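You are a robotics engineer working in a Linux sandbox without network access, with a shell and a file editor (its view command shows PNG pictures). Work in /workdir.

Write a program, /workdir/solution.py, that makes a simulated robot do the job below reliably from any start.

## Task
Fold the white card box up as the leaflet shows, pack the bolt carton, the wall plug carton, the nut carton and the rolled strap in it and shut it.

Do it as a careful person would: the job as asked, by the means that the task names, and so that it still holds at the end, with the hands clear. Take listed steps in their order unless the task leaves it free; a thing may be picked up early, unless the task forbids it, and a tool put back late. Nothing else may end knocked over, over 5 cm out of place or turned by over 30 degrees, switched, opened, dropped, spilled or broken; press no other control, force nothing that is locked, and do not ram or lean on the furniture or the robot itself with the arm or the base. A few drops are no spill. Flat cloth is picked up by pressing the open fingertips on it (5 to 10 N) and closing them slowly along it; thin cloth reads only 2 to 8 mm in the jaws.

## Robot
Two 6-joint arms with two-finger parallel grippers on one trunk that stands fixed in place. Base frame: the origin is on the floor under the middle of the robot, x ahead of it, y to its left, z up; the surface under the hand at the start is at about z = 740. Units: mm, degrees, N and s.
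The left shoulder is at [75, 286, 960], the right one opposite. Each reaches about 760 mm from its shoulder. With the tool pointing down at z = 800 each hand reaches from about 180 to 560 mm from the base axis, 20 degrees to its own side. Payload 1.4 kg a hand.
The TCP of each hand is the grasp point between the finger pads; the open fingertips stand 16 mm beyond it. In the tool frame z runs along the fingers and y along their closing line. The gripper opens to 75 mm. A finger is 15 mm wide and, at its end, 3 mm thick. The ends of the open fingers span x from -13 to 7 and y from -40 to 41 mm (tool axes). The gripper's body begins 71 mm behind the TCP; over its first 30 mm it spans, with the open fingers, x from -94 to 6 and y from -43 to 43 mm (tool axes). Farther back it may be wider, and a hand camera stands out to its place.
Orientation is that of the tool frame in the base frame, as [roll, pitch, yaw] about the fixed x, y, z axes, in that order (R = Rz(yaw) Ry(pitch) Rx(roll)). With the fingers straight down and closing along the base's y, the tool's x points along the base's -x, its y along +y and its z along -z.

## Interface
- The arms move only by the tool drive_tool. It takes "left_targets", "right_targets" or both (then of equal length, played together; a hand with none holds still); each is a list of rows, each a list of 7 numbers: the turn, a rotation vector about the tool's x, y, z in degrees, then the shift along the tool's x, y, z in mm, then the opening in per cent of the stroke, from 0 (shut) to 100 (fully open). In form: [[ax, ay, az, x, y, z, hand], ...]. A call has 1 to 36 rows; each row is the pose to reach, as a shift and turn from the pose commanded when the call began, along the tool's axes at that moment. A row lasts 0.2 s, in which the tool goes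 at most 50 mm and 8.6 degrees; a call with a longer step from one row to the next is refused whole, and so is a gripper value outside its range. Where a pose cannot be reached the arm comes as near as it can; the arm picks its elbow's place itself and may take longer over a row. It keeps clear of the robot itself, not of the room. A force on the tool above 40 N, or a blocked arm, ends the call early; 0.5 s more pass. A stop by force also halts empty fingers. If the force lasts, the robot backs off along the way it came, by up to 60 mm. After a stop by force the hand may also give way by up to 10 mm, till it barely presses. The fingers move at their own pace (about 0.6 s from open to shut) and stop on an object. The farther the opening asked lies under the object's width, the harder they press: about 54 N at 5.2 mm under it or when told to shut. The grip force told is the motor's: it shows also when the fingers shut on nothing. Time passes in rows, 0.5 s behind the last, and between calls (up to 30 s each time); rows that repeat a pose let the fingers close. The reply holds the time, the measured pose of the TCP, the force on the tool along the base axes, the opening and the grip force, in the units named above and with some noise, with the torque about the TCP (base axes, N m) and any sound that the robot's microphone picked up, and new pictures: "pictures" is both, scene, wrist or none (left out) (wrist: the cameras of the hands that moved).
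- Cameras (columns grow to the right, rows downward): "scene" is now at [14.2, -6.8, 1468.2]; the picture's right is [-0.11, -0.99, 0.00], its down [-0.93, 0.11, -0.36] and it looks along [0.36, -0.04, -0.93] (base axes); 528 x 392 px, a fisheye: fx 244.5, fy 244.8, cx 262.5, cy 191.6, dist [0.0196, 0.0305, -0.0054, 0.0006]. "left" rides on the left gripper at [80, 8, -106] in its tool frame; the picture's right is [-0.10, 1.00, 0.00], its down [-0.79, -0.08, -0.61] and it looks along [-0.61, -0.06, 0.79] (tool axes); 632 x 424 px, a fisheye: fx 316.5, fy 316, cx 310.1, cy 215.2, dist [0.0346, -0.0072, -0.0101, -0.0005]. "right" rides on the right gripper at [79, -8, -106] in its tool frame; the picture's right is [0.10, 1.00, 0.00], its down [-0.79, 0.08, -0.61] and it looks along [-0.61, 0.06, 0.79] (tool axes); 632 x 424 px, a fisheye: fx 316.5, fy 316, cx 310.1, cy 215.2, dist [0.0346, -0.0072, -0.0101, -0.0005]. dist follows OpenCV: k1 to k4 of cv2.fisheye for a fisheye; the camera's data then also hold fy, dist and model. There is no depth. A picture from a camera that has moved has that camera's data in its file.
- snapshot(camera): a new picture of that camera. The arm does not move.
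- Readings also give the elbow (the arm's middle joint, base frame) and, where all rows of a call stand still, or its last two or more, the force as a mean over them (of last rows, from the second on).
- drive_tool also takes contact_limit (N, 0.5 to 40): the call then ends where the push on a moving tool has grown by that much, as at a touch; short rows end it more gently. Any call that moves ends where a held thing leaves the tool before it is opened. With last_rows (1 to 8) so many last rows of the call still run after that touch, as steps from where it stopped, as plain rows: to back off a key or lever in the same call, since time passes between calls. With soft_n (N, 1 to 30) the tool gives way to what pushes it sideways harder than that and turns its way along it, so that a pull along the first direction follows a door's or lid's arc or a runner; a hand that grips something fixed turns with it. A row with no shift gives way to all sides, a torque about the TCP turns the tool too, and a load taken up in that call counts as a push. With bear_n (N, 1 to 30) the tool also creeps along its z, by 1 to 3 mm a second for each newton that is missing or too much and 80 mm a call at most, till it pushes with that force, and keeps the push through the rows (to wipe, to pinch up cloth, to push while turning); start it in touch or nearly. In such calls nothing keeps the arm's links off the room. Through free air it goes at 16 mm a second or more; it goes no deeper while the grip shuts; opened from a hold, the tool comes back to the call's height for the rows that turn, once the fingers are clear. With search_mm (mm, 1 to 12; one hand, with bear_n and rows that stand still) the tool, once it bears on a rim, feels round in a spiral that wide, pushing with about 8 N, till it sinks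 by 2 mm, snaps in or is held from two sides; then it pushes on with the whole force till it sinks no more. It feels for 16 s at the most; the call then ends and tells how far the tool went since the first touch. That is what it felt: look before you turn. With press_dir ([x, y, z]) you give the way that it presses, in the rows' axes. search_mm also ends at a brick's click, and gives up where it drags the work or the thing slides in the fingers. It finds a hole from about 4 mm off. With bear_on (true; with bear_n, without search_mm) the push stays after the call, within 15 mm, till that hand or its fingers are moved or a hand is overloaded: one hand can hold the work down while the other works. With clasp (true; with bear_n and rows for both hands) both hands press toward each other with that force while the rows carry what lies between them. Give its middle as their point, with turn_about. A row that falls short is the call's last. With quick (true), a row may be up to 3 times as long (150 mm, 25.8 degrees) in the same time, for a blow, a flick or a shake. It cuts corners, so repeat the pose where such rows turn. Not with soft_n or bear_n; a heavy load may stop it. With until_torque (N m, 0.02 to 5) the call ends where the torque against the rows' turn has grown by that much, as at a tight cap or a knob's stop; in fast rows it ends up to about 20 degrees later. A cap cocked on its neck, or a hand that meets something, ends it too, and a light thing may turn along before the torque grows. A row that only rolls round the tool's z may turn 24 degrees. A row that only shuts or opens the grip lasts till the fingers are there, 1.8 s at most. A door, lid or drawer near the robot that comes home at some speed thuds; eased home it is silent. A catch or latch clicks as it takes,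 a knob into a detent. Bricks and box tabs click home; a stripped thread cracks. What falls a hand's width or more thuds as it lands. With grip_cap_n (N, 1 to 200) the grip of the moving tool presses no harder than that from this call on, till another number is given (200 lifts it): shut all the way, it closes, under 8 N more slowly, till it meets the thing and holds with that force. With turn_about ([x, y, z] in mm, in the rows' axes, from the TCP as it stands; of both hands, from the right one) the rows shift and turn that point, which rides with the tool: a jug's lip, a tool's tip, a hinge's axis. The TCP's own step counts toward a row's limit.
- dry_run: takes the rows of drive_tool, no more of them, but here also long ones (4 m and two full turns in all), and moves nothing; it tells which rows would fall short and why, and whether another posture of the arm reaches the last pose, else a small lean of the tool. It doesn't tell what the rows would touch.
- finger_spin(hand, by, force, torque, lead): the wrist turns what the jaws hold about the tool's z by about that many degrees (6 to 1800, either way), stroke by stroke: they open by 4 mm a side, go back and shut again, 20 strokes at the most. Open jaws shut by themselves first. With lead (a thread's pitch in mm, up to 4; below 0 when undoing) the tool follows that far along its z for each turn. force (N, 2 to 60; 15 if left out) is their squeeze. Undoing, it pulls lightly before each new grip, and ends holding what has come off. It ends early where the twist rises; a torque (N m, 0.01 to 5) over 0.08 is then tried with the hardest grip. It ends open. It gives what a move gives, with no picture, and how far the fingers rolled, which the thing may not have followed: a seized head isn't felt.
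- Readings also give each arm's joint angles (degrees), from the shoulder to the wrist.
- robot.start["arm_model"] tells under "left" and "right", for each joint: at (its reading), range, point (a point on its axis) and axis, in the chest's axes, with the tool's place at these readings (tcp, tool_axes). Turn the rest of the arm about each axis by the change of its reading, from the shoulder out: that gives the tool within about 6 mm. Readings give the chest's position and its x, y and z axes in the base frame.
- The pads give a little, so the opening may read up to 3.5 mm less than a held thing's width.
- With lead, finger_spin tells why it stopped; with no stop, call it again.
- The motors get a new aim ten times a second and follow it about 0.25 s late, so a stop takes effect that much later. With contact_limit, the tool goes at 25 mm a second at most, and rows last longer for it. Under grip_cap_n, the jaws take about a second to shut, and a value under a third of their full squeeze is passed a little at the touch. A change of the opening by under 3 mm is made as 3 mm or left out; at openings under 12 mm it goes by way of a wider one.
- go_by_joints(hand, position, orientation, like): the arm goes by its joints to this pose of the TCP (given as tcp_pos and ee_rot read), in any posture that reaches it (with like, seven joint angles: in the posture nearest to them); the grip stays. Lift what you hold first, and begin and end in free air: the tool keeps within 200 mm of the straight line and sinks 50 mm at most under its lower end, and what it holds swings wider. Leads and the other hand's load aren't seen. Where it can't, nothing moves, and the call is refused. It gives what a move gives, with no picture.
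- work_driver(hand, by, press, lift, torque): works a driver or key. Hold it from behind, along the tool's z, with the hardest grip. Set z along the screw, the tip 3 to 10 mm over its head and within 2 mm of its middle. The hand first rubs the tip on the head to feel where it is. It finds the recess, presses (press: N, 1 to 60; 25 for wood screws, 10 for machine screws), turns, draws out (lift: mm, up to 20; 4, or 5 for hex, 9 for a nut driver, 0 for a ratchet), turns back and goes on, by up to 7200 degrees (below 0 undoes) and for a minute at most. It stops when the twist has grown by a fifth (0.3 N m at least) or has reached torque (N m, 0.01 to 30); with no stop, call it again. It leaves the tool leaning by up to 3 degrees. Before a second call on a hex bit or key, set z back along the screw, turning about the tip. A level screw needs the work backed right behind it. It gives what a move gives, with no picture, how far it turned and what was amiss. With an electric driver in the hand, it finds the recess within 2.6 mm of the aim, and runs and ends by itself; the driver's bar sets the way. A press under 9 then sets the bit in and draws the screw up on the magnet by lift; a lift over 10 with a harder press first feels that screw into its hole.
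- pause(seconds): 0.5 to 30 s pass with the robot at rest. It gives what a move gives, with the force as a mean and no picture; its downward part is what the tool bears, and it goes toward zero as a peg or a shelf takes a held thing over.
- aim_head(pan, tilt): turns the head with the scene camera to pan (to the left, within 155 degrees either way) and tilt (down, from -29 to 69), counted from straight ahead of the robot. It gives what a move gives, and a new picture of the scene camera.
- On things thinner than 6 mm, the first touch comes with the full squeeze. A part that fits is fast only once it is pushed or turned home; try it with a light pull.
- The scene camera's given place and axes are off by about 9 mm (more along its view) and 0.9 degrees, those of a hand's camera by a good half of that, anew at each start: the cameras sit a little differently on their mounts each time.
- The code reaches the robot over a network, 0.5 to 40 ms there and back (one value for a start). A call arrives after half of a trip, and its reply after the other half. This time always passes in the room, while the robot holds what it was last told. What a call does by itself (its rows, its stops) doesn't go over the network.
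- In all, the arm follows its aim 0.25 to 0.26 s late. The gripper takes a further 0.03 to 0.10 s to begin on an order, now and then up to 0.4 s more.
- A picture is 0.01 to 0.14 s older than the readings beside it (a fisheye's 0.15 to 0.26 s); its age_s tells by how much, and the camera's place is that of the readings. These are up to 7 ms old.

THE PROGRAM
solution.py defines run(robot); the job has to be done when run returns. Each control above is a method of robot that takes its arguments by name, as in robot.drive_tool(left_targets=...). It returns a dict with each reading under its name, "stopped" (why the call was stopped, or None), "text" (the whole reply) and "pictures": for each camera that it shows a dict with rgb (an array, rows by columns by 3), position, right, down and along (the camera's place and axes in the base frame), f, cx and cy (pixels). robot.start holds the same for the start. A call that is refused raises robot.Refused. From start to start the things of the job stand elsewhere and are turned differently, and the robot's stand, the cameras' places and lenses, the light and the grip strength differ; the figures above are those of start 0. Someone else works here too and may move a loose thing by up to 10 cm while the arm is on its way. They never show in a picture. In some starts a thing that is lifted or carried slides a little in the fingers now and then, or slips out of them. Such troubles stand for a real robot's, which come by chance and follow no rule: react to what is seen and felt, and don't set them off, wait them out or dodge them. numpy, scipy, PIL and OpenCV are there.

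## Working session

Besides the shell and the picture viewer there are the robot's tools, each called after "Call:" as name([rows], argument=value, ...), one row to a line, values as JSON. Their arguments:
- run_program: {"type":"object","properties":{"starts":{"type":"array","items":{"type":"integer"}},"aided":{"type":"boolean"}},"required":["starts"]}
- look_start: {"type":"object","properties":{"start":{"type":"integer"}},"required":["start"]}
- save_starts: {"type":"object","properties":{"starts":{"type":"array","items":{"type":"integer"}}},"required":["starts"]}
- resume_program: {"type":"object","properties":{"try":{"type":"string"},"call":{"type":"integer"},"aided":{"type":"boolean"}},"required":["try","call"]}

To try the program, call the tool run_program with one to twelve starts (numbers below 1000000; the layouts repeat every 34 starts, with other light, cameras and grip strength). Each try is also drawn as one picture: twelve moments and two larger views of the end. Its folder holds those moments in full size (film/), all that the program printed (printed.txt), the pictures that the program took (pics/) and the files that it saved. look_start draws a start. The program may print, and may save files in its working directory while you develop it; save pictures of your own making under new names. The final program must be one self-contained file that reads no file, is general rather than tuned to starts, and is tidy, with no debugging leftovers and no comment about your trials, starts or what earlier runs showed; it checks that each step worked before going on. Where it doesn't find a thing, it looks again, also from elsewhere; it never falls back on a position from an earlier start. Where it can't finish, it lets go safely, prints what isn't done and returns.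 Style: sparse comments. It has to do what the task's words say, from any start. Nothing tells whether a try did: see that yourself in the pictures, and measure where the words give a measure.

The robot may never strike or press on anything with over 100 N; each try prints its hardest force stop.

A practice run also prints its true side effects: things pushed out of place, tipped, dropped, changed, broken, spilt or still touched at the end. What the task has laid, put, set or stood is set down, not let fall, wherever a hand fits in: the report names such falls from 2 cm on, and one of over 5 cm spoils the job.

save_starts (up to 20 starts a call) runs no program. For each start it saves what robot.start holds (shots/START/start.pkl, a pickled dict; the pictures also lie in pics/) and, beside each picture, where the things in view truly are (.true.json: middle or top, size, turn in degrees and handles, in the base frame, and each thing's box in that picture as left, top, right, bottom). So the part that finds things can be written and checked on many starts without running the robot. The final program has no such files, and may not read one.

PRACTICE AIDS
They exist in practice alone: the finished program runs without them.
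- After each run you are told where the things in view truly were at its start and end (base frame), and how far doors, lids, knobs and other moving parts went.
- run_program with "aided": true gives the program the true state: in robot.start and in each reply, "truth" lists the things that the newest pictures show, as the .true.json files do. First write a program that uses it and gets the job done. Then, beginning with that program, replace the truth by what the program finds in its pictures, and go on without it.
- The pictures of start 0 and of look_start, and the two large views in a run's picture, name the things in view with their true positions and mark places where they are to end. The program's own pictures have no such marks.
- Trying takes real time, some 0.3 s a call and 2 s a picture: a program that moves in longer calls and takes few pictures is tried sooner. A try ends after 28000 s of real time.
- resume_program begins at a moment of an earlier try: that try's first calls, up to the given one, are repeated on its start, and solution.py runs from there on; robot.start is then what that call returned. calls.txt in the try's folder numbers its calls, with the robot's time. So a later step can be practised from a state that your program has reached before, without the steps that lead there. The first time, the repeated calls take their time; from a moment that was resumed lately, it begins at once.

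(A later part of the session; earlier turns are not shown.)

Call:
run_program(starts=[1,8,10,27], aided=true)

```text
start 1: the program ran to its end; ended at 258 s after 132 calls; force stops 0; side effects: none; picture: runs/066_start1/film.png
truly, at the start (base frame, mm): white card box middle [439.0, 238.0, 741.0], turned 1.0 degrees; bolt carton middle [625.0, -117.0, 763.0], turned -106.0 degrees; white card box inside top [439.0, 240.0, 743.0], turned 1.0 degrees; wall plug carton middle [550.0, -117.0, 763.0], turned -106.0 degrees; nut carton middle [494.0, -49.0, 763.0], turned -106.0 degrees; rolled strap middle [415.0, -104.0, 763.0], turned -106.0 degrees; white card box left side middle [311.0, 236.0, 741.0], turned to -0.0 degrees (shut 90.0, open 0.0); white card box left front ear middle [313.0, 133.0, 741.0], turned to -0.0 degrees (shut 90.0, open 0.0); white card box front wall middle [441.0, 135.0, 741.0], turned to -0.0 degrees (shut 90.0, open 0.0); white card box left back ear middle [309.0, 338.0, 741.0], turned to 0.0 degrees (shut 90.0, open 0.0); white card box back wall middle [437.0, 341.0, 741.0], turned to -0.0 degrees (shut 90.0, open 0.0); white card box wall top middle [442.0, 105.0, 741.0], turned to -0.0 degrees (shut 90.0, open 0.0); white card box inner wall middle [442.0, 76.0, 741.0], turned to -0.0 degrees (shut 90.0, open 0.0); wax tin middle [420.0, -265.0, 761.0], turned -90.0 degrees; white card box right side middle [567.0, 240.0, 741.0], turned to 0.0 degrees (shut 90.0, open 0.0); fittings board middle [524.0, -89.0, 746.0], turned -106.0 degrees
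truly, at the end (base frame, mm): white card box middle [424.0, 237.0, 742.0], turned 4.0 degrees; bolt carton middle [625.0, -117.0, 763.0], turned -106.0 degrees; white card box inside top [424.0, 238.0, 743.0], turned 4.0 degrees; wall plug carton middle [550.0, -117.0, 763.0], turned -106.0 degrees; nut carton middle [494.0, -49.0, 763.0], turned -106.0 degrees; rolled strap middle [415.0, -104.0, 763.0], turned -106.0 degrees; white card box left lid wing middle [294.0, 433.0, 742.0], turned to 0.0 degrees (shut 90.0, open 0.0); white card box lid flap middle [405.0, 531.0, 742.0], turned to 0.0 degrees (shut 90.0, open 0.0); white card box lid middle [411.0, 437.0, 742.0], turned to -0.0 degrees (shut 90.0, open 0.0); white card box left back ear middle [312.0, 332.0, 768.0], turned to -0.4 degrees (shut 90.0, open 0.0); white card box back wall middle [418.0, 340.0, 742.0], turned to 0.0 degrees (shut 90.0, open 0.0); white card box right lid wing middle [528.0, 448.0, 742.0], turned to 0.1 degrees (shut 90.0, open 0.0); white card box left side middle [319.0, 230.0, 768.0], turned to 79.9 degrees (shut 90.0, open 0.0); white card box right back ear middle [545.0, 347.0, 742.0], turned to 0.2 degrees (shut 90.0, open 0.0); wax tin lid middle [420.0, -410.0, 746.0], turned -90.0 degrees; wax pad middle [380.0, -338.0, 750.0], turned -90.0 degrees
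truly, parts that move: white card box left side turns from 90 (shut) to 0 (open) degrees: -0 at the start, -0 to 138.3 on the way, 79.9 at the end; white card box left front ear turns from 90 (shut) to 0 (open) degrees: -0 at the start, -7.4 to 0.3 on the way, -0.4 at the end; white card box front wall turns from 90 (shut) to 0 (open) degrees: -0 at the start, -0 to 0.1 on the way, 0.1 at the end; white card box left back ear turns from 90 (shut) to 0 (open) degrees: 0 at the start, -7.4 to 0.1 on the way, -0.4 at the end; white card box back wall turns from 90 (shut) to 0 (open) degrees: -0 at the start, -0.1 to -0 on the way, 0 at the end; white card box wall top turns from 90 (shut) to 0 (open) degrees: -0 at the start, -0 to -0 on the way, 0 at the end; white card box inner wall turns from 90 (shut) to 0 (open) degrees: -0 at the start, -0 to -0 on the way, 0 at the end; white card box right side turns from 90 (shut) to 0 (open) degrees: 0 at the start, 0 to 0.3 on the way, 0 at the end
FAILED in fold_sides Failed('the far side is not folded up')

start 8: the program ran to its end; ended at 275 s after 139 calls; force stops 0; side effects: none; picture: runs/066_start8/film.png
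truly, at the start (base frame, mm): white card box middle [430.0, 139.0, 741.0], turned 2.0 degrees; bolt carton middle [522.0, -155.0, 763.0], turned 106.0 degrees; white card box inside top [430.0, 141.0, 743.0], turned 2.0 degrees; wall plug carton middle [586.0, -115.0, 763.0], turned 106.0 degrees; nut carton middle [669.0, -143.0, 763.0], turned 106.0 degrees; rolled strap middle [707.0, -54.0, 763.0], turned 106.0 degrees; wax tin lid middle [420.0, -460.0, 746.0], turned -90.0 degrees; wax pad middle [380.0, -388.0, 750.0], turned -90.0 degrees; white card box left side middle [302.0, 134.0, 741.0], turned to -0.0 degrees (shut 90.0, open 0.0); white card box left back ear middle [298.0, 236.0, 741.0], turned to 0.0 degrees (shut 90.0, open 0.0); white card box left front ear middle [306.0, 31.0, 741.0], turned to -0.0 degrees (shut 90.0, open 0.0); wax tin middle [420.0, -315.0, 761.0], turned -90.0 degrees; white card box back wall middle [426.0, 242.0, 741.0], turned to -0.0 degrees (shut 90.0, open 0.0); white card box front wall middle [434.0, 36.0, 741.0], turned to -0.0 degrees (shut 90.0, open 0.0); white card box wall top middle [436.0, 6.0, 741.0], turned to -0.0 degrees (shut 90.0, open 0.0); white card box left lid wing middle [305.0, 339.0, 741.0], turned to 0.0 degrees (shut 90.0, open 0.0)
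truly, at the end (base frame, mm): white card box middle [412.0, 200.0, 742.0], turned 8.0 degrees; bolt carton middle [522.0, -155.0, 763.0], turned 106.0 degrees; white card box inside top [411.0, 201.0, 743.0], turned 8.0 degrees; wall plug carton middle [586.0, -115.0, 763.0], turned 106.0 degrees; nut carton middle [669.0, -143.0, 763.0], turned 106.0 degrees; rolled strap middle [707.0, -54.0, 763.0], turned 106.0 degrees; white card box lid flap middle [369.0, 491.0, 742.0], turned to 0.0 degrees (shut 90.0, open 0.0); white card box left lid wing middle [266.0, 385.0, 742.0], turned to -0.0 degrees (shut 90.0, open 0.0); white card box lid middle [383.0, 399.0, 742.0], turned to -0.0 degrees (shut 90.0, open 0.0); white card box left back ear middle [293.0, 286.0, 768.0], turned to 0.3 degrees (shut 90.0, open 0.0); white card box right lid wing middle [498.0, 419.0, 742.0], turned to 0.1 degrees (shut 90.0, open 0.0); white card box back wall middle [397.0, 302.0, 742.0], turned to 0.0 degrees (shut 90.0, open 0.0); wax pad middle [380.0, -388.0, 750.0], turned -90.0 degrees; wax tin lid middle [420.0, -460.0, 746.0], turned -90.0 degrees; wax tin middle [420.0, -315.0, 761.0], turned -90.0 degrees; white card box right back ear middle [524.0, 320.0, 742.0], turned to 0.1 degrees (shut 90.0, open 0.0)
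truly, parts that move: white card box left side turns from 90 (shut) to 0 (open) degrees: -0 at the start, -0 to 140.8 on the way, 81.7 at the end; white card box left back ear turns from 90 (shut) to 0 (open) degrees: 0 at the start, -12.6 to 0.3 on the way, 0.3 at the end; white card box left front ear turns from 90 (shut) to 0 (open) degrees: -0 at the start, -12.6 to 0.3 on the way, 0.3 at the end; white card box back wall turns from 90 (shut) to 0 (open) degrees: -0 at the start, -0.1 to 0.1 on the way, 0 at the end; white card box front wall turns from 90 (shut) to 0 (open) degrees: -0 at the start, -0 to 0.1 on the way, 0.1 at the end; white card box wall top turns from 90 (shut) to 0 (open) degrees: -0 at the start, -0.1 to -0 on the way, -0 at the end; white card box left lid wing turns from 90 (shut) to 0 (open) degrees: 0 at the start, 0 to 0 on the way, -0 at the end; white card box lid flap turns from 90 (shut) to 0 (open) degrees: 0 at the start, 0 to 0 on the way, 0 at the end
FAILED in fold_sides Failed('the far side is not folded up')

start 10: the program ran to its end; ended at 879 s after 428 calls; force stops 0; side effects: none; picture: runs/066_start10/film.png
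truly, at the start (base frame, mm): white card box middle [343.0, 126.0, 741.0], turned 8.0 degrees; bolt carton middle [501.0, -151.0, 763.0], turned -82.0 degrees; white card box inside top [342.0, 127.0, 743.0], turned 8.0 degrees; wall plug carton middle [431.0, -182.0, 763.0], turned -82.0 degrees; nut carton middle [353.0, -143.0, 763.0], turned -82.0 degrees; rolled strap middle [303.0, -226.0, 763.0], turned -82.0 degrees; fittings board middle [397.0, -167.0, 746.0], turned -82.0 degrees; white card box left front ear middle [231.0, 6.0, 741.0], turned to -0.0 degrees (shut 90.0, open 0.0); white card box left side middle [216.0, 107.0, 741.0], turned to -0.0 degrees (shut 90.0, open 0.0); white card box front wall middle [357.0, 24.0, 741.0], turned to -0.0 degrees (shut 90.0, open 0.0); white card box wall top middle [362.0, -6.0, 741.0], turned to -0.0 degrees (shut 90.0, open 0.0); white card box inner wall middle [366.0, -35.0, 741.0], turned to -0.0 degrees (shut 90.0, open 0.0); wax tin middle [320.0, -365.0, 761.0], turned -90.0 degrees; white card box left back ear middle [201.0, 209.0, 741.0], turned to 0.0 degrees (shut 90.0, open 0.0); white card box back wall middle [328.0, 228.0, 741.0], turned to -0.0 degrees (shut 90.0, open 0.0); white card box right front ear middle [484.0, 43.0, 741.0], turned to -0.0 degrees (shut 90.0, open 0.0)
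truly, at the end (base frame, mm): white card box middle [412.0, 165.0, 741.0], turned 6.0 degrees; white card box inside top [412.0, 167.0, 743.0], turned 6.0 degrees; wax tin lid middle [320.0, -510.0, 746.0], turned -90.0 degrees; wax pad middle [280.0, -438.0, 750.0], turned -90.0 degrees; wax tin middle [320.0, -365.0, 761.0], turned -90.0 degrees; duster middle [520.0, -446.0, 762.0], its own corners [[596.0, -524.0, 741.0], [627.0, -412.0, 743.0], [473.0, -388.0, 741.0], [448.0, -579.0, 741.0]], 28% lying open; white card box left back ear middle [333.0, 231.0, 768.0], turned to 90.3 degrees (shut 90.0, open 0.0); white card box back wall middle [404.0, 242.0, 768.0], turned to 88.6 degrees (shut 90.0, open 0.0); white card box right back ear middle [477.0, 245.0, 768.0], turned to 90.2 degrees (shut 90.0, open 0.0); white card box left lid wing middle [314.0, 159.0, 773.0], turned to 88.0 degrees (shut 90.0, open 0.0); white card box lid middle [411.0, 172.0, 793.0], turned to 92.7 degrees (shut 90.0, open 0.0); white card box left side middle [311.0, 155.0, 768.0], turned to 89.4 degrees (shut 90.0, open 0.0); fittings board middle [397.0, -167.0, 746.0], turned -82.0 degrees; white card box right lid wing middle [509.0, 178.0, 773.0], turned to 88.0 degrees (shut 90.0, open 0.0); white card box right side middle [513.0, 175.0, 768.0], turned to 89.4 degrees (shut 90.0, open 0.0)
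truly, parts that move: white card box left front ear turns from 90 (shut) to 0 (open) degrees: -0 at the start, -12.4 to 151.8 on the way, 89.6 at the end; white card box left side turns from 90 (shut) to 0 (open) degrees: -0 at the start, -0 to 140.6 on the way, 89.4 at the end; white card box front wall turns from 90 (shut) to 0 (open) degrees: -0 at the start, -4.4 to 90.5 on the way, 89.5 at the end; white card box wall top turns from 90 (shut) to 0 (open) degrees: -0 at the start, -0.1 to 98.1 on the way, 86.6 at the end; white card box inner wall turns from 90 (shut) to 0 (open) degrees: -0 at the start, -0 to 109.2 on the way, 92.6 at the end; white card box left back ear turns from 90 (shut) to 0 (open) degrees: 0 at the start, -12.3 to 152.1 on the way, 90.3 at the end; white card box back wall turns from 90 (shut) to 0 (open) degrees: -0 at the start, -1.3 to 90.5 on the way, 88.6 at the end; white card box right front ear turns from 90 (shut) to 0 (open) degrees: -0 at the start, -18.1 to 151.7 on the way, 89.6 at the end
all steps done

start 27: the program ran to its end; ended at 267 s after 133 calls; force stops 0; side effects: none; picture: runs/066_start27/film.png
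truly, at the start (base frame, mm): white card box middle [509.0, 89.0, 741.0], turned 15.0 degrees; bolt carton middle [707.0, -224.0, 763.0], turned -81.0 degrees; white card box inside top [509.0, 90.0, 743.0], turned 15.0 degrees; wall plug carton middle [638.0, -255.0, 763.0], turned -81.0 degrees; nut carton middle [559.0, -216.0, 763.0], turned -81.0 degrees; rolled strap middle [510.0, -300.0, 763.0], turned -81.0 degrees; white card box left side middle [386.0, 55.0, 741.0], turned to 0.0 degrees (shut 90.0, open 0.0); white card box left back ear middle [359.0, 154.0, 741.0], turned to 0.0 degrees (shut 90.0, open 0.0); white card box left front ear middle [413.0, -44.0, 741.0], turned to -0.0 degrees (shut 90.0, open 0.0); white card box left lid wing middle [343.0, 255.0, 741.0], turned to 0.0 degrees (shut 90.0, open 0.0); wax pad middle [430.0, -488.0, 750.0], turned -90.0 degrees; white card box back wall middle [482.0, 188.0, 741.0], turned to -0.0 degrees (shut 90.0, open 0.0); white card box front wall middle [537.0, -11.0, 741.0], turned to -0.0 degrees (shut 90.0, open 0.0); wax tin lid middle [470.0, -560.0, 746.0], turned -90.0 degrees; wax tin middle [470.0, -415.0, 761.0], turned -90.0 degrees; white card box wall top middle [544.0, -40.0, 741.0], turned to -0.0 degrees (shut 90.0, open 0.0)
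truly, at the end (base frame, mm): white card box middle [402.0, 186.0, 742.0], turned 21.0 degrees; bolt carton middle [707.0, -224.0, 763.0], turned -81.0 degrees; white card box inside top [401.0, 187.0, 743.0], turned 21.0 degrees; wall plug carton middle [638.0, -255.0, 763.0], turned -81.0 degrees; nut carton middle [559.0, -216.0, 763.0], turned -81.0 degrees; rolled strap middle [510.0, -300.0, 763.0], turned -81.0 degrees; white card box lid flap middle [297.0, 461.0, 742.0], turned to 0.0 degrees (shut 90.0, open 0.0); white card box lid middle [330.0, 374.0, 741.0], turned to -0.0 degrees (shut 90.0, open 0.0); white card box right lid wing middle [438.0, 418.0, 742.0], turned to 0.1 degrees (shut 90.0, open 0.0); white card box left lid wing middle [219.0, 335.0, 741.0], turned to -0.0 degrees (shut 90.0, open 0.0); white card box back wall middle [365.0, 282.0, 741.0], turned to 0.1 degrees (shut 90.0, open 0.0); white card box left back ear middle [265.0, 243.0, 767.0], turned to -0.7 degrees (shut 90.0, open 0.0); white card box right back ear middle [485.0, 327.0, 742.0], turned to 0.1 degrees (shut 90.0, open 0.0); wax pad middle [430.0, -488.0, 750.0], turned -90.0 degrees; wax tin middle [470.0, -415.0, 761.0], turned -90.0 degrees; wax tin lid middle [470.0, -560.0, 746.0], turned -90.0 degrees
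truly, parts that move: white card box left side turns from 90 (shut) to 0 (open) degrees: 0 at the start, 0 to 137.1 on the way, 79.3 at the end; white card box left back ear turns from 90 (shut) to 0 (open) degrees: 0 at the start, -5.1 to 0.3 on the way, -0.7 at the end; white card box left front ear turns from 90 (shut) to 0 (open) degrees: -0 at the start, -5.1 to 0.3 on the way, -0.7 at the end; white card box left lid wing turns from 90 (shut) to 0 (open) degrees: 0 at the start, 0 to 0 on the way, -0 at the end; white card box back wall turns from 90 (shut) to 0 (open) degrees: -0 at the start, -0.1 to 0.1 on the way, 0.1 at the end; white card box front wall turns from 90 (shut) to 0 (open) degrees: -0 at the start, -0 to 0.1 on the way, 0.1 at the end; white card box wall top turns from 90 (shut) to 0 (open) degrees: -0 at the start, -0 to -0 on the way, -0 at the end; white card box lid flap turns from 90 (shut) to 0 (open) degrees: 0 at the start, 0 to 0 on the way, 0 at the end
FAILED in fold_sides Failed('the far side is not folded up')
```

```bash
cd /workdir; for s in 1 8 10 27; do echo == $s; grep -A30 '== fold_sides' runs/066_start$s/notes.txt | sed '/== fold_ears/q' | cut -c1-170 | head -26; done; cat dev/lg.py
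```

```text
== 1
[66] == fold_sides clock 106.3
[68] approach<hold<fold_sides r q 24 0.95 [403 272   2   0] err [-9.6  8.7  1.7  0. ]
[68]   LOW elbow/gap/limit/plate/block hold<fold_sides right [ 77.7 234.9  47.8  66.    1. ] [44.7 70.2 79.4 -2.9 71.9 61.1]
[71] approach<catch<lift_side l q 30 0.81 [402 272   2   0] err [-10.5   8.7   1.7   0. ]
[75] check<fold_sides l q 25 0.75 [403 272   1   0] err [-11.9   8.3   1.4   0. ] ns=29(24)
[81] check<fold_sides l q 39 0.79 [405 273   1   0] err [-10.4   9.2   1.2   0. ] ns=80(80)
[83] approach<catch<lift_side l q 35 0.87 [406 273   1   0] err [-8.7  9.   1.4  0. ]
[87] check<fold_sides l q 37 0.82 [406 273   1   0] err [-8.6  7.6  1.4  0. ]
[89] approach<catch<lift_side l q 33 0.85 [407 273   1   0] err [-8.2  7.9  1.5  0. ]
[93] check<fold_sides l q 37 0.82 [407 273   2   0] err [-8.   7.9  1.7  0. ]
[95] approach<catch<lift_side l q 33 0.82 [407 273   2   0] err [-7.9  8.1  1.7  0. ]
[99] check<fold_sides l q 39 0.82 [407 273   2   0] err [-7.8  8.1  1.6  0. ]
[101] approach<catch<lift_side l q 32 0.82 [407 273   2   0] err [-7.9  8.2  1.7  0. ]
[105] check<fold_sides l q 38 0.83 [407 273   2   0] err [-6.9  7.1  1.7  0. ]
[107] approach<catch<lift_side l q 31 0.81 [407 273   2   0] err [-6.7  7.3  1.8  0. ]
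[111] check<fold_sides l q 38 0.83 [407 273   2   0] err [-6.8  7.1  1.8  0. ]
[113] approach<catch<lift_side l q 32 0.79 [408 273   2   0] err [-6.5  7.3  1.9  0. ]
[117] check<fold_sides l q 37 0.82 [407 273   2   0] err [-6.9  7.2  2.   0. ]
[119] approach<catch<lift_side l q 31 0.79 [407 273   2   0] err [-7.1  7.5  2.   0. ]
[123] check<fold_sides l q 38 0.82 [407 274   2   0] err [-7.2  7.7  2.1  0. ]
[125] approach<catch<lift_side l q 31 0.81 [407 273   2   0] err [-7.2  7.4  2.1  0. ]
[129] check<fold_sides l q 37 0.81 [406 273   2   0] err [-6.5  7.3  1.1  0. ]
[129] FAILED Failed('the far side is not folded up') 
== 8
[73] == fold_sides clock 121.3
[75] approach<hold<fold_sides r q 25 0.91 [395 239   0   0] err [  2.2 -13.1  -2.    0. ]
[78] approach<catch<lift_side l q 27 0.75 [396 239   0   0] err [  2.8 -12.6  -1.9   0. ]
[82] check<fold_sides l q 26 0.78 [397 240   0   0] err [  1.5 -11.7  -2.5   0. ] ns=30(25)
[88] check<fold_sides l q 36 0.74 [397 241  -1   0] err [  2.4 -10.9  -2.5   0. ] ns=82(82)
[90] approach<catch<lift_side l q 28 0.75 [399 242   0   0] err [  3.7 -10.   -2.3   0. ]
[94] check<fold_sides l q 36 0.82 [399 242   0   0] err [  4.1 -11.3  -2.2   0. ]
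[96] approach<catch<lift_side l q 28 0.73 [399 242   0   0] err [  4.  -11.1  -2.2   0. ]
[100] check<fold_sides l q 34 0.80 [398 242   0   0] err [  5.3 -12.   -2.6   0. ]
[102] approach<catch<lift_side l q 28 0.74 [398 242   0   0] err [  5.4 -12.2  -2.6   0. ]
[106] check<fold_sides l q 34 0.81 [398 242   1   0] err [  5.5 -12.   -2.4   0. ]
[108] approach<catch<lift_side l q 27 0.74 [398 243   1   0] err [  5.  -11.5  -2.3   0. ]
[112] check<fold_sides l q 34 0.81 [397 242   1   0] err [  5.4 -11.6  -2.    0. ]
[114] approach<catch<lift_side l q 28 0.73 [397 243   1   0] err [  4.8 -11.4  -2.    0. ]
[118] check<fold_sides l q 35 0.81 [396 243   2   0] err [  5.4 -12.   -2.5   0. ]
[120] approach<catch<lift_side l q 28 0.75 [396 243   2   0] err [  5.  -12.   -2.4   0. ]
[124] check<fold_sides l q 34 0.80 [396 244   2   0] err [  5.8 -11.4  -2.    0. ]
[126] approach<catch<lift_side l q 28 0.73 [396 244   2   0] err [  5.6 -11.3  -2.    0. ]
[130] check<fold_sides l q 36 0.83 [396 244   2   0] err [  5.6 -11.4  -1.9   0. ]
[132] approach<catch<lift_side l q 28 0.73 [395 244   2   0] err [  4.9 -11.4  -1.9   0. ]
[136] check<fold_sides l q 35 0.81 [395 244   3   0] err [  5.7 -11.   -2.5   0. ]
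[136] FAILED Failed('the far side is not folded up') 
== 10
[73] == fold_sides clock 115.3
[75] approach<hold<fold_sides r q 22 0.82 [362 232   2   0] err [-3.6  4.6  0.1 -0. ]
[78] approach<catch<lift_side l q 31 0.87 [362 231   2   0] err [-4.4  4.2  0.3 -0. ]
[79]   !! catch<lift_side<fold_sides left hand out of reach, approached as far as the arm can: row 1 (row 1: the arm would meet the robot's body; short by 6.0 mm and 1.0 
[81]   !! lift_side<fold_sides left hand out of reach, approached as far as the arm can: row 3 (row 3: the arm would meet the robot's body; short by 4.0 mm and 0.0 degree
[82] check<fold_sides l q 31 0.88 [361 231   2   0] err [-5.4  2.7  0.4 -0. ]
[83]   !! travel<approach<catch left hand out of reach, approached as far as the arm can: row 6 (row 6: the arm would meet the robot's body; short by 15.0 mm and 7.0 degr
[84] approach<catch<lift_side l q 26 0.79 [362 232   2   0] err [-3.9  3.8  0.5 -0. ]
[85]   !! catch<lift_side<fold_sides left hand out of reach, approached as far as the arm can: row 1 (row 1: the arm would meet the robot's body; short by 21.0 mm and 7.0
[87]   !! lift_side<fold_sides left hand out of reach, approached as far as the arm can: row 3 (row 3: the arm would meet the robot's body; short by 3.0 mm and 0.0 degree
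[88] check<fold_sides l q 34 0.88 [361 231   2   0] err [-7.   3.1  0.1 -0. ]
[88]   LOW elbow/gap/limit/plate/block travel<approach<catch left [140.2  33.5  25.4   3.9 226.5] [ 41.6  10.8 149.6  19.9 103.7 -31.2]
[89]   !! travel<approach<catch left hand out of reach, approached as far as the arm can: row 6 (row 6: the arm would meet the robot's body; short by 10.0 mm and 5.0 degr
[90] approach<catch<lift_side l q 27 0.83 [363 233   2   0] err [-5.   4.6  0.5 -0. ]
[90]   LOW elbow/gap/limit/plate/block catch<lift_side<fold_sides left [149.9  30.4  24.8   3.8 218.4] [ 40.5  16.2 150.2  13.4 104.2 -31.1]
[91]   !! catch<lift_side<fold_sides left hand out of reach, approached as far as the arm can: row 1 (row 1: the arm would meet the robot's body; short by 17.0 mm and 6.0
[94] check<fold_sides l q 32 0.88 [365 232   2   0] err [-4.5  3.4  0.7 -0. ] ns=3(5)
[96] approach<catch<lift_side l q 30 0.86 [365 232   2   0] err [-4.2  3.1  0.8 -0. ]
[97]   LOW elbow/gap/limit/plate/block lift_side<fold_sides left [141.5  14.7  27.5  33.4 210.2] [ 35.2   8.8 141.5  24.1 105.6 -39.6]
[100] check<fold_sides l q 30 0.86 [365 233   2   0] err [-6.2  3.8  0.6 -0. ] ns=32(25)*
[107] check<fold_sides l q 40 0.83 [367 234   2   0] err [-3.9  4.7  0.6 -0. ] ns=82(82)
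[107]   LOW elbow/gap/limit/plate/block travel<approach<catch left [ 65.4  35.6  17.5  66.  -11.6] [ 14.9  57.2  69.1  62.8  99.  -77.8]
[109] approach<catch<lift_side l q 32 0.83 [368 234   2   0] err [-2.9  4.8  0.6 -0. ]
[109]   LOW elbow/gap/limit/plate/block catch<lift_side<fold_sides left [ 69.3  46.7  26.2  66.  -12.5] [ 14.8  59.6  69.5  60.   98.2 -77.9]
[110]   LOW elbow/gap/limit/plate/block lift_side<fold_sides left [72.4 34.9 19.6 66.   1.7] [ 16.2  49.1  78.8  65.9  96.1 -74.9]
[111]   LOW elbow/gap/limit/plate/block lift_side<fold_sides left [ 66.2  49.8  22.3  66.  -13.8] [ 13.1  40.1  86.8  46.8  92.1 -69.6]
== 27
[67] == fold_sides clock 114.3
[69] approach<hold<fold_sides r q 25 0.96 [397 234   2   0] err [-0.8 -2.3 -0.6 -0. ]
[72] approach<catch<lift_side l q 30 0.74 [397 234   3   0] err [-1.5 -3.3 -0.5 -0. ]
[76] check<fold_sides l q 25 0.71 [397 235   2   0] err [-2.9 -3.2 -0.2 -0. ] ns=35(26)*
[82] check<fold_sides l q 36 0.71 [399 236   1   0] err [-2.2 -1.9  0.2 -0. ] ns=80(80)
[84] approach<catch<lift_side l q 27 0.73 [400 237   1   0] err [-0.9 -1.   0.4 -0. ]
[88] check<fold_sides l q 37 0.83 [400 237   2   0] err [ 1.6 -2.  -0.8 -0. ]
[90] approach<catch<lift_side l q 32 0.76 [400 237   2   0] err [ 1.6 -1.8 -0.7 -0. ]
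[94] check<fold_sides l q 37 0.82 [398 238   4   0] err [ 2.8 -3.3 -1.1 -0. ]
[96] approach<catch<lift_side l q 32 0.76 [397 238   4   0] err [ 2.2 -3.2 -0.7 -0. ]
[100] check<fold_sides l q 38 0.82 [395 238   6   0] err [ 4.4 -3.5 -1.1 -0. ]
[102] approach<catch<lift_side l q 33 0.76 [394 239   6   0] err [ 3.2 -2.9 -0.8 -0. ]
[106] check<fold_sides l q 38 0.83 [393 240   8   0] err [ 3.8 -3.  -1.3 -0. ]
[108] approach<catch<lift_side l q 31 0.77 [392 240   8   0] err [ 2.7 -3.3 -1.1 -0. ]
[112] check<fold_sides l q 38 0.82 [390 240  10   0] err [ 4.6 -2.7 -1.4 -0. ]
[114] approach<catch<lift_side l q 31 0.76 [388 241  10   0] err [ 3.4 -2.4 -1.  -0. ]
[118] check<fold_sides l q 38 0.83 [386 240  12   0] err [ 4.4 -3.5 -1.4 -0. ]
[120] approach<catch<lift_side l q 31 0.75 [385 241  12   0] err [ 3.5 -3.2 -1.2 -0. ]
[124] check<fold_sides l q 40 0.85 [383 241  13   0] err [ 3.4 -3.1 -1.6 -0. ]
[126] approach<catch<lift_side l q 32 0.78 [383 241  14   0] err [ 2.9 -3.1 -1.3 -0. ]
[130] check<fold_sides l q 41 0.87 [382 241  15   0] err [ 5.7 -3.3 -1.9 -0. ]
[130] FAILED Failed('the far side is not folded up') 
"""lg.py run from to : per-call listing"""
import sys,glob,pickle,numpy as np
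sys.path.insert(0,'/workdir')
exec(open('/workdir/src/a_base.py').read())
np.set_printoptions(suppress=True,linewidth=200,precision=0)
d=sorted(glob.glob(f'/workdir/runs/{sys.argv[1]}*'))[0]; L,K=pickle.load(open(d+'/log.pkl','rb'))
S={'left side':'ns','right side':'fs','left front ear':'nfe','right front ear':'ffe','left back ear':'nbe','right back ear':'fbe','front wall':'wall','wall top':'top','inner wall':'inner','back wall':'back','lid':'lid','lid flap':'flap','left lid wing':'nw','right lid wing':'fw'}
keys=sys.argv[5].split(',') if len(sys.argv)>5 else S.values()
hs=[h for h in HANDS if h[0] in (sys.argv[4] if len(sys.argv)>4 else 'lr')]
f=lambda v:' '.join('%.0f'%x for x in v)
for l in L:
    if not int(sys.argv[2])<=l['n']<=int(sys.argv[3]): continue
    r=l['now']; out=[l['n'],l['name'][:5],l['at'][:26]]
    if 'left_tcp_pos' in r:
        F=inv(l['frame'])
        for h in hs: out.append(f"{h[0]}: at[{f(apply(F@l['tool'][h],[0,0,16]))}] err[{f(F[:3,:3]@(l['tool'][h][:3,3]-l['want'][h][:3,3]))}] F[{f(F[:3,:3]@r[h+'_wrist_force'])}] gap {r[h+'_opening']:.1f}")
    if r.get('pictures'): out+=list(r['pictures'])+[f"{S[t['name'][15:]]}={t['now']:.0f}" for t in r.get('truth',[]) if 'now' in t and S.get(t['name'][15:]) in keys]
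    if r.get('heard'): out.append(r['heard'])
    if r.get('stopped'): out.append(r['stopped'][:50])
    print(*out)
```

```bash
cd /workdir; cat /tmp/x.py; cat runs/064_start8/notes.txt | cut -c1-200 | head -30; cat runs/065_start1/notes.txt | cut -c1-200 | head -30; cat dev/exp.sh; python3 dev/lg.py 066_start27 83 100 l fs | cut -c1-200; python3 dev/lg.py 066_start1 82 94 l fs | cut -c1-200
```

```text
def exp(job):
    left, right = job.arms
    def show(tag):
        job.call('snapshot', camera='right'); job.call('snapshot', camera='left'); print(tag, job.now['clock'], [D.truth[k] for k in ('wall', 'top', 'inner', 'near side', 'near front ear')], 'gap', right.gap, job.now['right_grasp_force'], job.clicks, D.box)
    show('start'); job.wait(3); show('waited'); job.park(right); show('parked'); left.lift(20); show('lifted'); job.wait(2); show('waited')
    job.travel(left, job.at([0, -73, 80], aim(0, 0, 90)), STROKE); show('over')
[78]   LOW elbow/gap/limit/plate/block travel<approach<exp left [ 64.8  31.5  20.3  66.  -18. ] [  9.7  58.2  65.8  65.4  86.6 -82.9]
[80] approach<exp l q 38 0.84 [375 238  -3   0] err [  2.2 -11.   -2.2  -0. ] ns=80(78)
[80]   LOW elbow/gap/limit/plate/block exp left [ 64.7  47.9  23.5  66.  -24.1] [ 10.2  60.9  64.7  62.8  87.  -83.1]
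[81]   LOW elbow/gap/limit/plate/block exp left [69.4 31.8 18.  66.  -7.1] [ 10.5  59.   69.9  70.   85.3 -78.8]
[83]   LOW elbow/gap/limit/plate/block exp left [68.6 32.2 15.  66.   1.2] [ 10.5  57.7  68.6  73.   85.3 -78.8]
[85]   LOW elbow/gap/limit/plate/block exp left [ 63.   47.4  20.4  66.  -12.6] [  9.8  58.2  63.   67.6  87.1 -83.1]
[86]   LOW elbow/gap/limit/plate/block travel<approach<exp left [ 55.1  41.9  15.2  66.  -28.6] [ 12.5  64.3  55.1  72.8  94.  -70.6]
[88] approach<exp l q 34 0.81 [375 238  -3   0] err [  4.1 -11.1  -2.   -0. ]
[88]   LOW elbow/gap/limit/plate/block exp left [ 56.2  43.9  17.4  66.  -29.7] [ 12.1  66.2  56.8  68.6  93.1 -70.4]
[89]   LOW elbow/gap/limit/plate/block exp left [ 61.2  27.3  14.9  66.  -16.4] [ 12.8  63.9  61.5  73.1  91.4 -67.7]
[91]   LOW elbow/gap/limit/plate/block exp left [ 60.3  26.8  12.   66.  -10.4] [ 12.8  62.6  60.3  76.   91.4 -67.7]
[93]   LOW elbow/gap/limit/plate/block exp left [ 54.3  37.5  14.6  66.  -22.7] [ 12.   63.6  54.3  73.4  93.2 -71.4]
[94]   LOW elbow/gap/limit/plate/block travel<approach<exp left [ 54.3  46.   14.6  66.  -23.2] [  7.3  56.   67.1  65.6  80.1 -94.3]
[96] approach<exp l q 34 0.86 [375 239  -3   0] err [  4.1 -11.5  -2.5  -0. ]
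[96]   LOW elbow/gap/limit/plate/block exp left [ 67.6  60.7  23.5  66.  -21.5] [  7.   58.9  68.3  62.4  80.7 -93. ]
[97]   LOW elbow/gap/limit/plate/block exp left [72.  50.8 20.4 66.  -7.8] [  7.7  56.8  72.4  67.6  79.7 -90.2]
[99]   LOW elbow/gap/limit/plate/block exp left [71.1 51.4 17.4 66.  -1.6] [  7.7  55.6  71.1  70.6  79.7 -90.2]
[101]   LOW elbow/gap/limit/plate/block exp left [65.8 62.3 20.8 66.  -8.7] [  7.   56.2  65.8  67.2  80.7 -93.6]
[102]   LOW elbow/gap/limit/plate/block travel<approach<exp left [ 65.8  41.9  20.8  66.  -14.9] [ 12.3  58.6  67.   64.5  96.6 -85.9]
[104] approach<exp l q 28 0.75 [376 238  -3   0] err [  4.5 -12.1  -2.6  -0. ]
[104]   LOW elbow/gap/limit/plate/block exp left [ 67.3  39.6  24.4  66.  -12.2] [ 12.4  60.8  67.6  61.8  96.6 -85.9]
[105]   LOW elbow/gap/limit/plate/block exp left [71.3 30.  21.3 66.   0.3] [ 12.7  58.8  71.7  66.7  94.9 -83.8]
[109]   LOW elbow/gap/limit/plate/block exp left [ 65.4  38.7  21.5  66.  -10.9] [ 12.   57.9  65.4  66.5  96.6 -87. ]
[110]   LOW elbow/gap/limit/plate/block travel<approach<exp left [ 64.1  48.8  21.5  66.  -11.6] [  7.4  57.2  64.1  64.3  78.2 -76.7]
[112] approach<exp l q 33 0.89 [374 238  -2   0] err [  4.4 -11.6  -2.3   0. ]
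[112]   LOW elbow/gap/limit/plate/block exp left [ 65.5  54.4  25.   66.  -27.9] [  7.3  59.8  66.7  60.7  78.5 -76.6]
[113]   LOW elbow/gap/limit/plate/block exp left [ 70.5  40.3  22.1  66.  -14.5] [  7.9  57.7  70.9  65.9  77.5 -73.3]
[115]   LOW elbow/gap/limit/plate/block exp left [69.5 40.4 19.1 66.  -8.4] [  7.9  56.4  69.5  68.9  77.5 -73.3]
[117]   LOW elbow/gap/limit/plate/block exp left [ 64.2  50.6  22.5  66.  -10.6] [  7.2  57.1  64.2  65.5  78.5 -77.3]
[118]   LOW elbow/gap/limit/plate/block travel<approach<exp left [64.2 44.6 22.5 66.  -7.9] [ 10.5  49.9  80.9  49.7  89.3 -81.8]
#!/bin/sh
# exp.sh run call file : runs file's exp(job) from the state after the look that ended at that call
cd /workdir; r=$(basename $(ls -d runs/$1* | head -1)); cat src/?_*.py dev/hooks.py $3 > solution.py
cat >> solution.py <<F

def run(robot):
    D.out = open('notes.txt', 'w'); D.log, D.looks, D.shown, D.marks = [], [], {}, {}
    L, K = pickle.load(open('/workdir/runs/$r/log.pkl', 'rb')); D.n = $2
    job = thaw(next(k for k in K if k['n'] == $2)['after'], robot)
    try: exp(job)
    except Exception as e: note('FAILED', traceback.format_exc()); print('FAILED', repr(e))
    save()
F
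python3 -c "import solution"; echo resume $r $2
83 drive travel<approach<catch l: at[124 21 20] err[-1 0 -3] F[-0 -1 1] gap 73.9
84 snaps view<approach<catch left fs=0
85 drive catch<lift_side<fold_sides l: at[122 22 2] err[-4 1 -0] F[-3 -1 6] gap 73.8
86 drive lift_side<fold_sides l: at[82 23 43] err[-16 2 -2] F[4 -1 -1] gap 73.9
87 drive lift_side<fold_sides l: at[127 15 62] err[-0 -0 -1] F[4 -1 -1] gap 73.9
88 snaps view<check<fold_sides left fs=-0
89 drive travel<approach<catch l: at[127 20 20] err[-1 -0 -2] F[1 -0 1] gap 73.9
90 snaps view<approach<catch left fs=-0
91 drive catch<lift_side<fold_sides l: at[126 21 3] err[-1 0 3] F[0 -3 11] gap 73.8
92 drive lift_side<fold_sides l: at[82 23 42] err[-17 2 -2] F[2 -0 -1] gap 73.9
93 drive lift_side<fold_sides l: at[125 16 62] err[-1 1 -2] F[3 -1 -0] gap 73.9
94 snaps view<check<fold_sides left fs=-0
95 drive travel<approach<catch l: at[130 20 22] err[0 -1 -0] F[-5 2 2] gap 73.9
96 snaps view<approach<catch left fs=-0
97 drive catch<lift_side<fold_sides l: at[129 21 4] err[-1 -0 1] F[0 -1 7] gap 73.8
98 drive lift_side<fold_sides l: at[82 21 43] err[-17 1 -2] F[3 -1 -2] gap 73.9
99 drive lift_side<fold_sides l: at[126 14 63] err[-0 -1 -0] F[4 -1 -0] gap 73.9
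100 snaps view<check<fold_sides left fs=-0
82 drive travel<approach<catch l: at[125 21 22] err[-0 1 -0] F[-4 1 0] gap 74.1
83 snaps view<approach<catch left fs=0
84 drive catch<lift_side<fold_sides l: at[126 22 5] err[-0 1 3] F[-4 1 4] gap 73.9
85 drive lift_side<fold_sides l: at[81 20 42] err[-17 -0 -3] F[4 -1 -1] gap 74.1
86 drive lift_side<fold_sides l: at[125 14 62] err[-1 -1 -1] F[4 -1 -1] gap 74.1
87 snaps view<check<fold_sides left fs=0
88 drive travel<approach<catch l: at[128 20 22] err[1 -0 -0] F[-2 2 -0] gap 74.1
89 snaps view<approach<catch left fs=0
90 drive catch<lift_side<fold_sides l: at[124 22 5] err[-3 1 4] F[-4 -1 11] gap 73.7
91 drive lift_side<fold_sides l: at[81 21 42] err[-17 0 -2] F[5 -1 -1] gap 74.1
92 drive lift_side<fold_sides l: at[126 16 62] err[-1 1 -1] F[2 0 -1] gap 74.1
93 snaps view<check<fold_sides left fs=0
94 drive travel<approach<catch l: at[130 20 22] err[-0 -1 -0] F[-4 1 0] gap 74.1
```

```bash
cd /workdir; ls runs/064_start8; cat runs/064_start8/printed.txt | cut -c1-200; ls /tmp/*.py; sed -n '/^def exp/,/^def run/p' runs/064_start8/solution.py 2>/dev/null | head -50
```

```text
calls.txt
film
film.png
log.pkl
notes.txt
pics
printed.txt
solution.py
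state.pkl
(8, 0, 0, 12, -4) lowlead False down [162.7   9.8  -2.4] [-2.2  0.6  5.5] pushed [160.1   9.   -1.3] [ 9.  -0.4  6. ] 0.3 up [160.4  10.2   5.8] [ 7.6  1.5 -2. ] ANGLE 6.2 [372. 249.  -1.]
(8, 8, 8, 9, -4) lowlead False down [158.6  11.   -1.3] [-1.3 -0.2  7.1] pushed [158.7  12.   -1.3] [7.9 0.2 5.8] 0.0 up [127.4  11.4   7.6] [ 3.3 -1.  -0. ] ANGLE -0.0 [371. 250.   0.]
(8, -8, -8, 9, -4) lowlead False down [158.4  10.6  -1.8] [-1.1 -0.9  8.2] pushed [161.8   8.4  -1.4] [ 7.2 -0.5  7. ] -0.0 up [124.2  12.7   4.8] [ 1.2 -0.8 -1.1] ANGLE -0.0 [371. 250.   0.]
(8, 8, -8, 9, -4) lowlead True down [158.5  11.9  -1.3] [-3.2 -0.1  6.8] pushed [157.5  11.4  -1. ] [ 6.5 -0.3  5.9] -0.0 up [157.3  10.5   7.9] [ 6.2  1.  -2.3] ANGLE 8.5 [370. 250.   0.]
(8, -8, 8, 9, -4) lowlead True down [158.5   9.5  -1.5] [-3.6 -1.9 11.9] pushed [160.    8.8  -0.3] [ 5.  -0.6  6.2] 0.0 up [158.9   8.7   6.5] [ 6.7  0.7 -1.3] ANGLE 5.7 [370. 250.   0.]
(0, 0, 0, 9, -4) lowlead False down [156.5  11.7  -0.8] [-0.1 -1.9 11.9] pushed [159.3  10.9   2.6] [ 8.1 -0.1  9.6] 0.2 up [127.8  14.3   3.8] [ 1.7  0.6 -0.7] ANGLE -0.0 [370. 250.   0.]
(16, 0, 0, 9, -4) lowlead False down [158.7  10.5  -1. ] [-1.4 -0.3  6.9] pushed [157.4   9.3  -1.3] [ 8.5 -0.9  6.6] -0.0 up [133.7  12.2   9.6] [ 2.1 -0.8 -0.4] ANGLE 0.7 [370. 250.   0.]
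(3, 8, 8, 9, -4) lowlead False down [158.4  12.6  -2. ] [-0.5 -1.5  9.4] pushed [158.8  11.   -0.4] [ 7.6 -1.2  7.3] 0.7 up [126.9  11.7   6.1] [ 2.5 -0.4 -2. ] ANGLE -0.0 [369. 250.   0.]
FAILED Failed('the left arm cannot reach [504. 241. 786.]')
/tmp/e.py
/tmp/t.py
/tmp/x.py
/tmp/z.py
/tmp/z2.py
def exp(job):
    arm, s = job.left, 1
    for lean, tilt, yaw, push, depth in [(8,0,0,12,-4),(8,8,8,9,-4),(8,-8,-8,9,-4),(8,8,-8,9,-4),(8,-8,8,9,-4),(0,0,0,9,-4),(16,0,0,9,-4),(3,8,8,9,-4),(16,8,8,9,-4),(16,-8,-8,9,-4)]:
        R = rz(yaw) @ rx(tilt) @ aim(lean, 180, 90); tip = np.array([0, -np.sign(R[:,1] @ -ACROSS) * STROKE / 2, 16])
        tip[0] = max((7, -5), key=lambda x: -(R @ [x, 0, 0])[2]) if tilt else 0
        edge, inward = np.array([154.5, 10, 0]), -ACROSS
        beside = edge - 7 * inward
        job.approach(arm, lambda: job.at(beside + 16 * UP, R, tip), STROKE, loose={'far side': 1})
        arm.move(job.at(beside + depth * UP, R, tip), step=9, point=tip, still=1)
        def st(): return apply(inv(job.frame) @ arm.tool, tip), job.frame[:3,:3].T @ arm.force
        a = st()
        hs = [depth, depth, *np.arange(depth, 1, 0.8), 2, 4, 6, 8]
        plan = [(job.at([*edge[:2], z], R, tip), STROKE, min(1, 0.5 + 0.5 * i) * push * job.along(inward)) for i, z in enumerate(hs)]
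        arm.play(plan[:3], step=8, point=tip, still=1); b = st(); job.call('snapshot', camera='left'); t1 = D.truth['far side']
        arm.play(plan[3:], step=8, point=tip, still=1); c = st(); job.call('snapshot', camera='left')
        print((lean, tilt, yaw, push, depth), 'lowlead', (R @ [np.sign(tip[0]),0,0])[0] < 0, 'down', *a, 'pushed', *b, round(t1,1), 'up', *c, 'ANGLE', round(D.truth['far side'],1), D.box[:3])
        arm.move([job.at(edge + 8 * UP, R, tip), job.at(edge + [8, 0, 10], R, tip), job.at(edge + [8, 0, 18], R, tip)], point=tip)

def run(robot):
```

```bash
cd /workdir; grep -A60 '== fold_sides' runs/066_start10/notes.txt | grep -v LOW | grep -v '!!' | sed -n 12,24p | cut -c1-150; grep -v LOW runs/066_start10/notes.txt | sed -n '/== fold_ears/,$p' | cut -c1-170 | head -120
```

```text
[109] approach<catch<lift_side l q 32 0.83 [368 234   2   0] err [-2.9  4.8  0.6 -0. ]
[113] check<fold_sides l q 39 0.86 [368 235   2   0] err [-2.8  5.6 -0.2 -0. ]
[115] approach<catch<lift_side l q 33 0.85 [369 235   2   0] err [-2.3  5.6 -0.3 -0. ]
[119] check<fold_sides l q 39 0.87 [368 235   2   0] err [-0.7  5.   0.2 -0. ]
[121] approach<catch<lift_side l q 34 0.84 [368 235   2   0] err [-1.4  5.2  0.3 -0. ]
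[125] check<fold_sides l q 39 0.88 [368 236   3   0] err [ 0.1  5.5  0.6 -0. ] fs=23(16)*
[131] check<fold_sides l q 41 0.68 [368 237   3   0] err [-0.   6.7  0.6 -0. ] fs=83(83) ffe=-0(-5) fbe=-0(-5)
[133] == fold_ears clock 247.2
[135] approach<hold<fold_ears r q 36 0.89 [367 236   2   0] err [-0.7  5.9  0.5 -0. ] ffe=-0(-5) fbe=0(-5)
[138] approach<fold_ear<fold_ears l q 52 0.77 [367 236   3   0] err [-1.3  6.1  0.5 -0. ] ffe=-0(-5) fbe=-1(-5)
[146] check<fold_ears l q 44 0.78 [366 235   3   0] err [-2.3  4.5  0.7 -0. ] ffe=-0(-5) fbe=87(88)
[148] approach<fold_ear<fold_ears l q 54 0.74 [365 235   3   0] err [-2.9  4.2  0.7 -0. ]
[156] check<fold_ears l q 31 0.78 [365 235   3   0] err [-3.5  3.6 -0.3 -0. ] ffe=89(88)
[133] == fold_ears clock 247.2
[135] approach<hold<fold_ears r q 36 0.89 [367 236   2   0] err [-0.7  5.9  0.5 -0. ] ffe=-0(-5) fbe=0(-5)
[138] approach<fold_ear<fold_ears l q 52 0.77 [367 236   3   0] err [-1.3  6.1  0.5 -0. ] ffe=-0(-5) fbe=-1(-5)
[146] check<fold_ears l q 44 0.78 [366 235   3   0] err [-2.3  4.5  0.7 -0. ] ffe=-0(-5) fbe=87(88)
[148] approach<fold_ear<fold_ears l q 54 0.74 [365 235   3   0] err [-2.9  4.2  0.7 -0. ]
[156] check<fold_ears l q 31 0.78 [365 235   3   0] err [-3.5  3.6 -0.3 -0. ] ffe=89(88)
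[158] approach<fold_ear<fold_ears l q 41 0.94 [364 235   2   0] err [-4.   4.3 -0.5 -0. ]
[166] check<fold_ears l q 74 0.85 [364 236   3   0] err [-2.6  5.  -0.3 -0. ] nbe=89(88)
[168] approach<fold_ear<fold_ears l q 26 0.66 [364 235   3   0] err [-3.1  4.2  0.1 -0. ]
[176] check<fold_ears l q 61 0.81 [364 235   3   0] err [-2.8  4.  -0.1 -0. ] nfe=87(88)
[177] == fold_front clock 358.8
[180] approach<hold<pin_floor l q 49 0.82 [365 239   3   0] err [-6.8  4.1 -0.5 -0. ]
[183] approach<catch<lift_front r q 45 0.73 [367 240   4   0] err [-5.3  5.3  0.4 -0. ]
[187] started<fold_front r q 50 0.76 [367 241   5   0] err [-5.4  5.7  0.6 -0. ] wall=6(0) top=-10(0)*
[189] approach<catch<lift_front r q 46 0.75 [367 240   5   0] err [-5.3  4.9  0.6 -0. ] wall=6(0) top=-10(0)*
[193] started<fold_front r q 51 0.76 [367 240   5   0] err [-4.8  4.8  0.6 -0. ] wall=6(0)* top=-10(0)* inner=-3(0)
[195] approach<catch<lift_front r q 44 0.74 [367 239   5   0] err [-4.7  3.9  0.5 -0. ] wall=6(0)* top=-10(0)*
[199] started<fold_front r q 49 0.76 [367 240   5   0] err [-4.9  4.8  0.5 -0. ] wall=3(-0) top=-3(-0)
[201] approach<catch<lift_front r q 46 0.76 [367 240   5   0] err [-5.3  4.5  0.6 -0. ] wall=4(-0) top=-5(-0)
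[205] started<fold_front r q 50 0.76 [367 240   5   0] err [-5.1  5.   0.6 -0. ] wall=7(0)* top=-8(0)* inner=-5(0)
[207] approach<catch<lift_front r q 44 0.74 [367 239   5   0] err [-4.5  4.   0.5 -0.1] wall=7(0)* top=-7(0)* inner=-5(0)
[211] started<fold_front r q 51 0.77 [367 240   5   0] err [-4.8  5.1  0.7 -0.1] wall=4(0) top=-2(1) inner=-5(1)
[213] approach<catch<lift_front r q 45 0.73 [367 239   5   0] err [-5.4  3.8  0.5 -0.1] wall=5(0) inner=-5(1)
[217] started<fold_front r q 49 0.75 [367 239   5   0] err [-4.9  4.3  0.6 -0.1] wall=20(16) inner=-4(1)
[228] started<fold_front r q 31 0.64 [367 240   5   0] err [-5.7  4.8  1.1 -0.1] wall=8(8) top=55(50) inner=-6(1)*
[230] approach<hold<pin_floor l q 44 0.74 [367 240   5   0] err [-5.6  4.7  0.6 -0.1] top=56(50)* inner=-6(1)*
[235]   !! roll_front<roll<fold_front stopped in row 5 (right hand): the held thing left the tool; the commanded pose is now the measured one
[246] approach<lock_tabs<roll l q 21 0.76 [370 239   5   0] err [-2.3  6.1  0.8 -0.1] wall=90(90) top=74(70) inner=105(109) ns=87(89) fs=88(89)
[249]   !! grip<lock_tabs<roll heard: click, click
[259] locked<fold_front rs q 67 0.67 [367 240   5   0] err [-4.9  7.   0.5 -0.1] wall=87(90) top=87(89) inner=92(90)
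[260] == fold_back clock 529.0
[262] approach<take_wall<fold_back l q 39 0.71 [369 240   5   0] err [-3.   6.8  0.9 -0.1] wall=90(90)
[268] fold_back l q 30 0.71 [420 192   0   0] err [-1.   6.4  0.4 -0. ]
[271] approach<take_wall<fold_back r q 48 0.65 [418 193   0   0] err [-2.8  6.9  0.   0. ]
[284] check<fold_back slr q 48 0.64 [419 190  -1   0] err [-4.8  6.2 -0.  -0.4] back=37(38) lid=3(0)
[285] == fold_wings clock 583.3
[289] fold_wings sr q 53 0.79 [406 214  59  19] err [-4.3  6.8  0.1 -0. ]
[292] approach<fold_wing<fold_wings l q 20 0.65 [406 214  59  19] err [-2.7  6.  -0.4 -0.1]
[301] check<fold_wings ls q 60 0.66 [403 217  59  20] err [-2.4  7.5  0.2  0. ] lid=-1(-1) nw=87(84)
[303] approach<fold_wing<fold_wings l q 26 0.65 [402 217  59  20] err [-3.2  7.7  0.5  0. ]
[312] check<fold_wings ls q 88 0.72 [400 216  60  21] err [-4.   6.6  0.6  0.7] lid=-4(-2) fw=85(85)
[314] == fold_flap clock 658.4
[317] fold_flap sr q 61 0.82 [418 212  29   0] err [-3.9  6.3  0.4 -0.3] lid=-1(-1)
[319] approach<bend_flap<fold_flap l q 26 0.49 [417 212  29   0] err [-4.9  6.5  0.2 -0.1] back=40(38)
[331] check<fold_flap ls q 73 0.74 [417 213  29   0] err [-3.8  6.3 -0.  -0.1] back=30(31) lid=27(24) flap=55(58)
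[332] == pack clock 702.0
[337] pack rs q 81 0.68 [357  85  37   0] err [-3.5  6.3 -0.1 -0. ]
[338] search_item<pack spot bolt carton scene False False
[340] search_item<pack spot bolt carton scene [ 496. -143.  753.] ('err', array([-4.5,  7.6,  1.5]), 6, 'tilt', 0)
[341] search_item<pack spot wall plug carton scene False False
[343] search_item<pack spot wall plug carton scene False False
[346] search_item<pack spot wall plug carton right [ 435. -178.  753.] ('err', array([3.8, 3.6, 1.5]), -1, 'tilt', 0)
[347] search_item<pack spot nut carton scene [ 352. -135.  753.] ('err', array([-0.7,  8. ,  1.5]), 1, 'tilt', 0)
[348] search_item<pack spot rolled strap scene [ 303. -216.  753.] ('err', array([-0.4,  9.8,  1.5]), 82, 'tilt', 0)
[350] hover<carry<pack spot rolled strap right [ 305. -217.  753.] ('err', array([2.4, 8.6, 1.5]), 82, 'tilt', 0)
[355] carry<pack r q 34 0.65 [358  83  37   0] err [-3.4  4.1 -0.3 -0. ]
[359] check<pack spot rolled strap right [417.  96. 744.] ('err', array([-7.2,  4.8,  0.9]), -15, 'tilt', 0)
[361] hover<carry<pack spot nut carton right [ 358. -140.  753.] ('err', array([4.5, 2.8, 1.5]), 1, 'tilt', 0)
[366] carry<pack r q 45 0.78 [358  81  36   0] err [-5.8  4.3  0.3 -0. ]
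[370] check<pack spot nut carton right [354. 111. 744.] ('err', array([-9.8,  1.3,  0.9]), 0, 'tilt', 0)
[372] hover<carry<pack spot wall plug carton right [ 436. -182.  753.] ('err', array([4.6, 0.4, 1.5]), 1, 'tilt', 0)
[377] carry<pack r q 63 0.71 [359  81  36   0] err [-4.5  4.   0.3 -0. ]
[381] check<pack spot wall plug carton right [297.  69. 744.] ('err', array([-8. ,  2.3,  1. ]), 3, 'tilt', 0)
[383] hover<carry<pack spot bolt carton right [ 504. -149.  753.] ('err', array([3.5, 2.4, 1.5]), 1, 'tilt', 0)
[388] carry<pack r q 58 0.75 [360  81  36   0] err [-3.8  3.8  0.3 -0. ]
[392] check<pack spot bolt carton right [349.  38. 744.] ('err', array([-6. ,  4.1,  1.1]), 0, 'tilt', 0)
[392] == shut clock 808.9
[394] approach<take_wall<close r q 57 0.69 [362  83  36   0] err [-1.9  5.7  0.2  0. ]
[401] close<shut rs q 69 0.68 [408 169   6   0] err [-5.2  4.6  0.2 -0. ] flap=62(58)
[411] tuck_flap<close<shut rs q 28 0.56 [410 170   6   0] err [-2.4  3.9  0.4  0. ] back=90(90) lid=59(58)
[417] tucked<close<shut rs q 22 0.45 [411 173   7   0] err [-1.2  7.4  0.9  0. ] back=87(87) lid=77(84)* flap=91(93)
[423] is_shut<shut rs q 40 0.90 [409 171   6   0] err [-3.1  6.4 -0.4  0. ] lid=92(93) flap=87(87)
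[423] DONE
```

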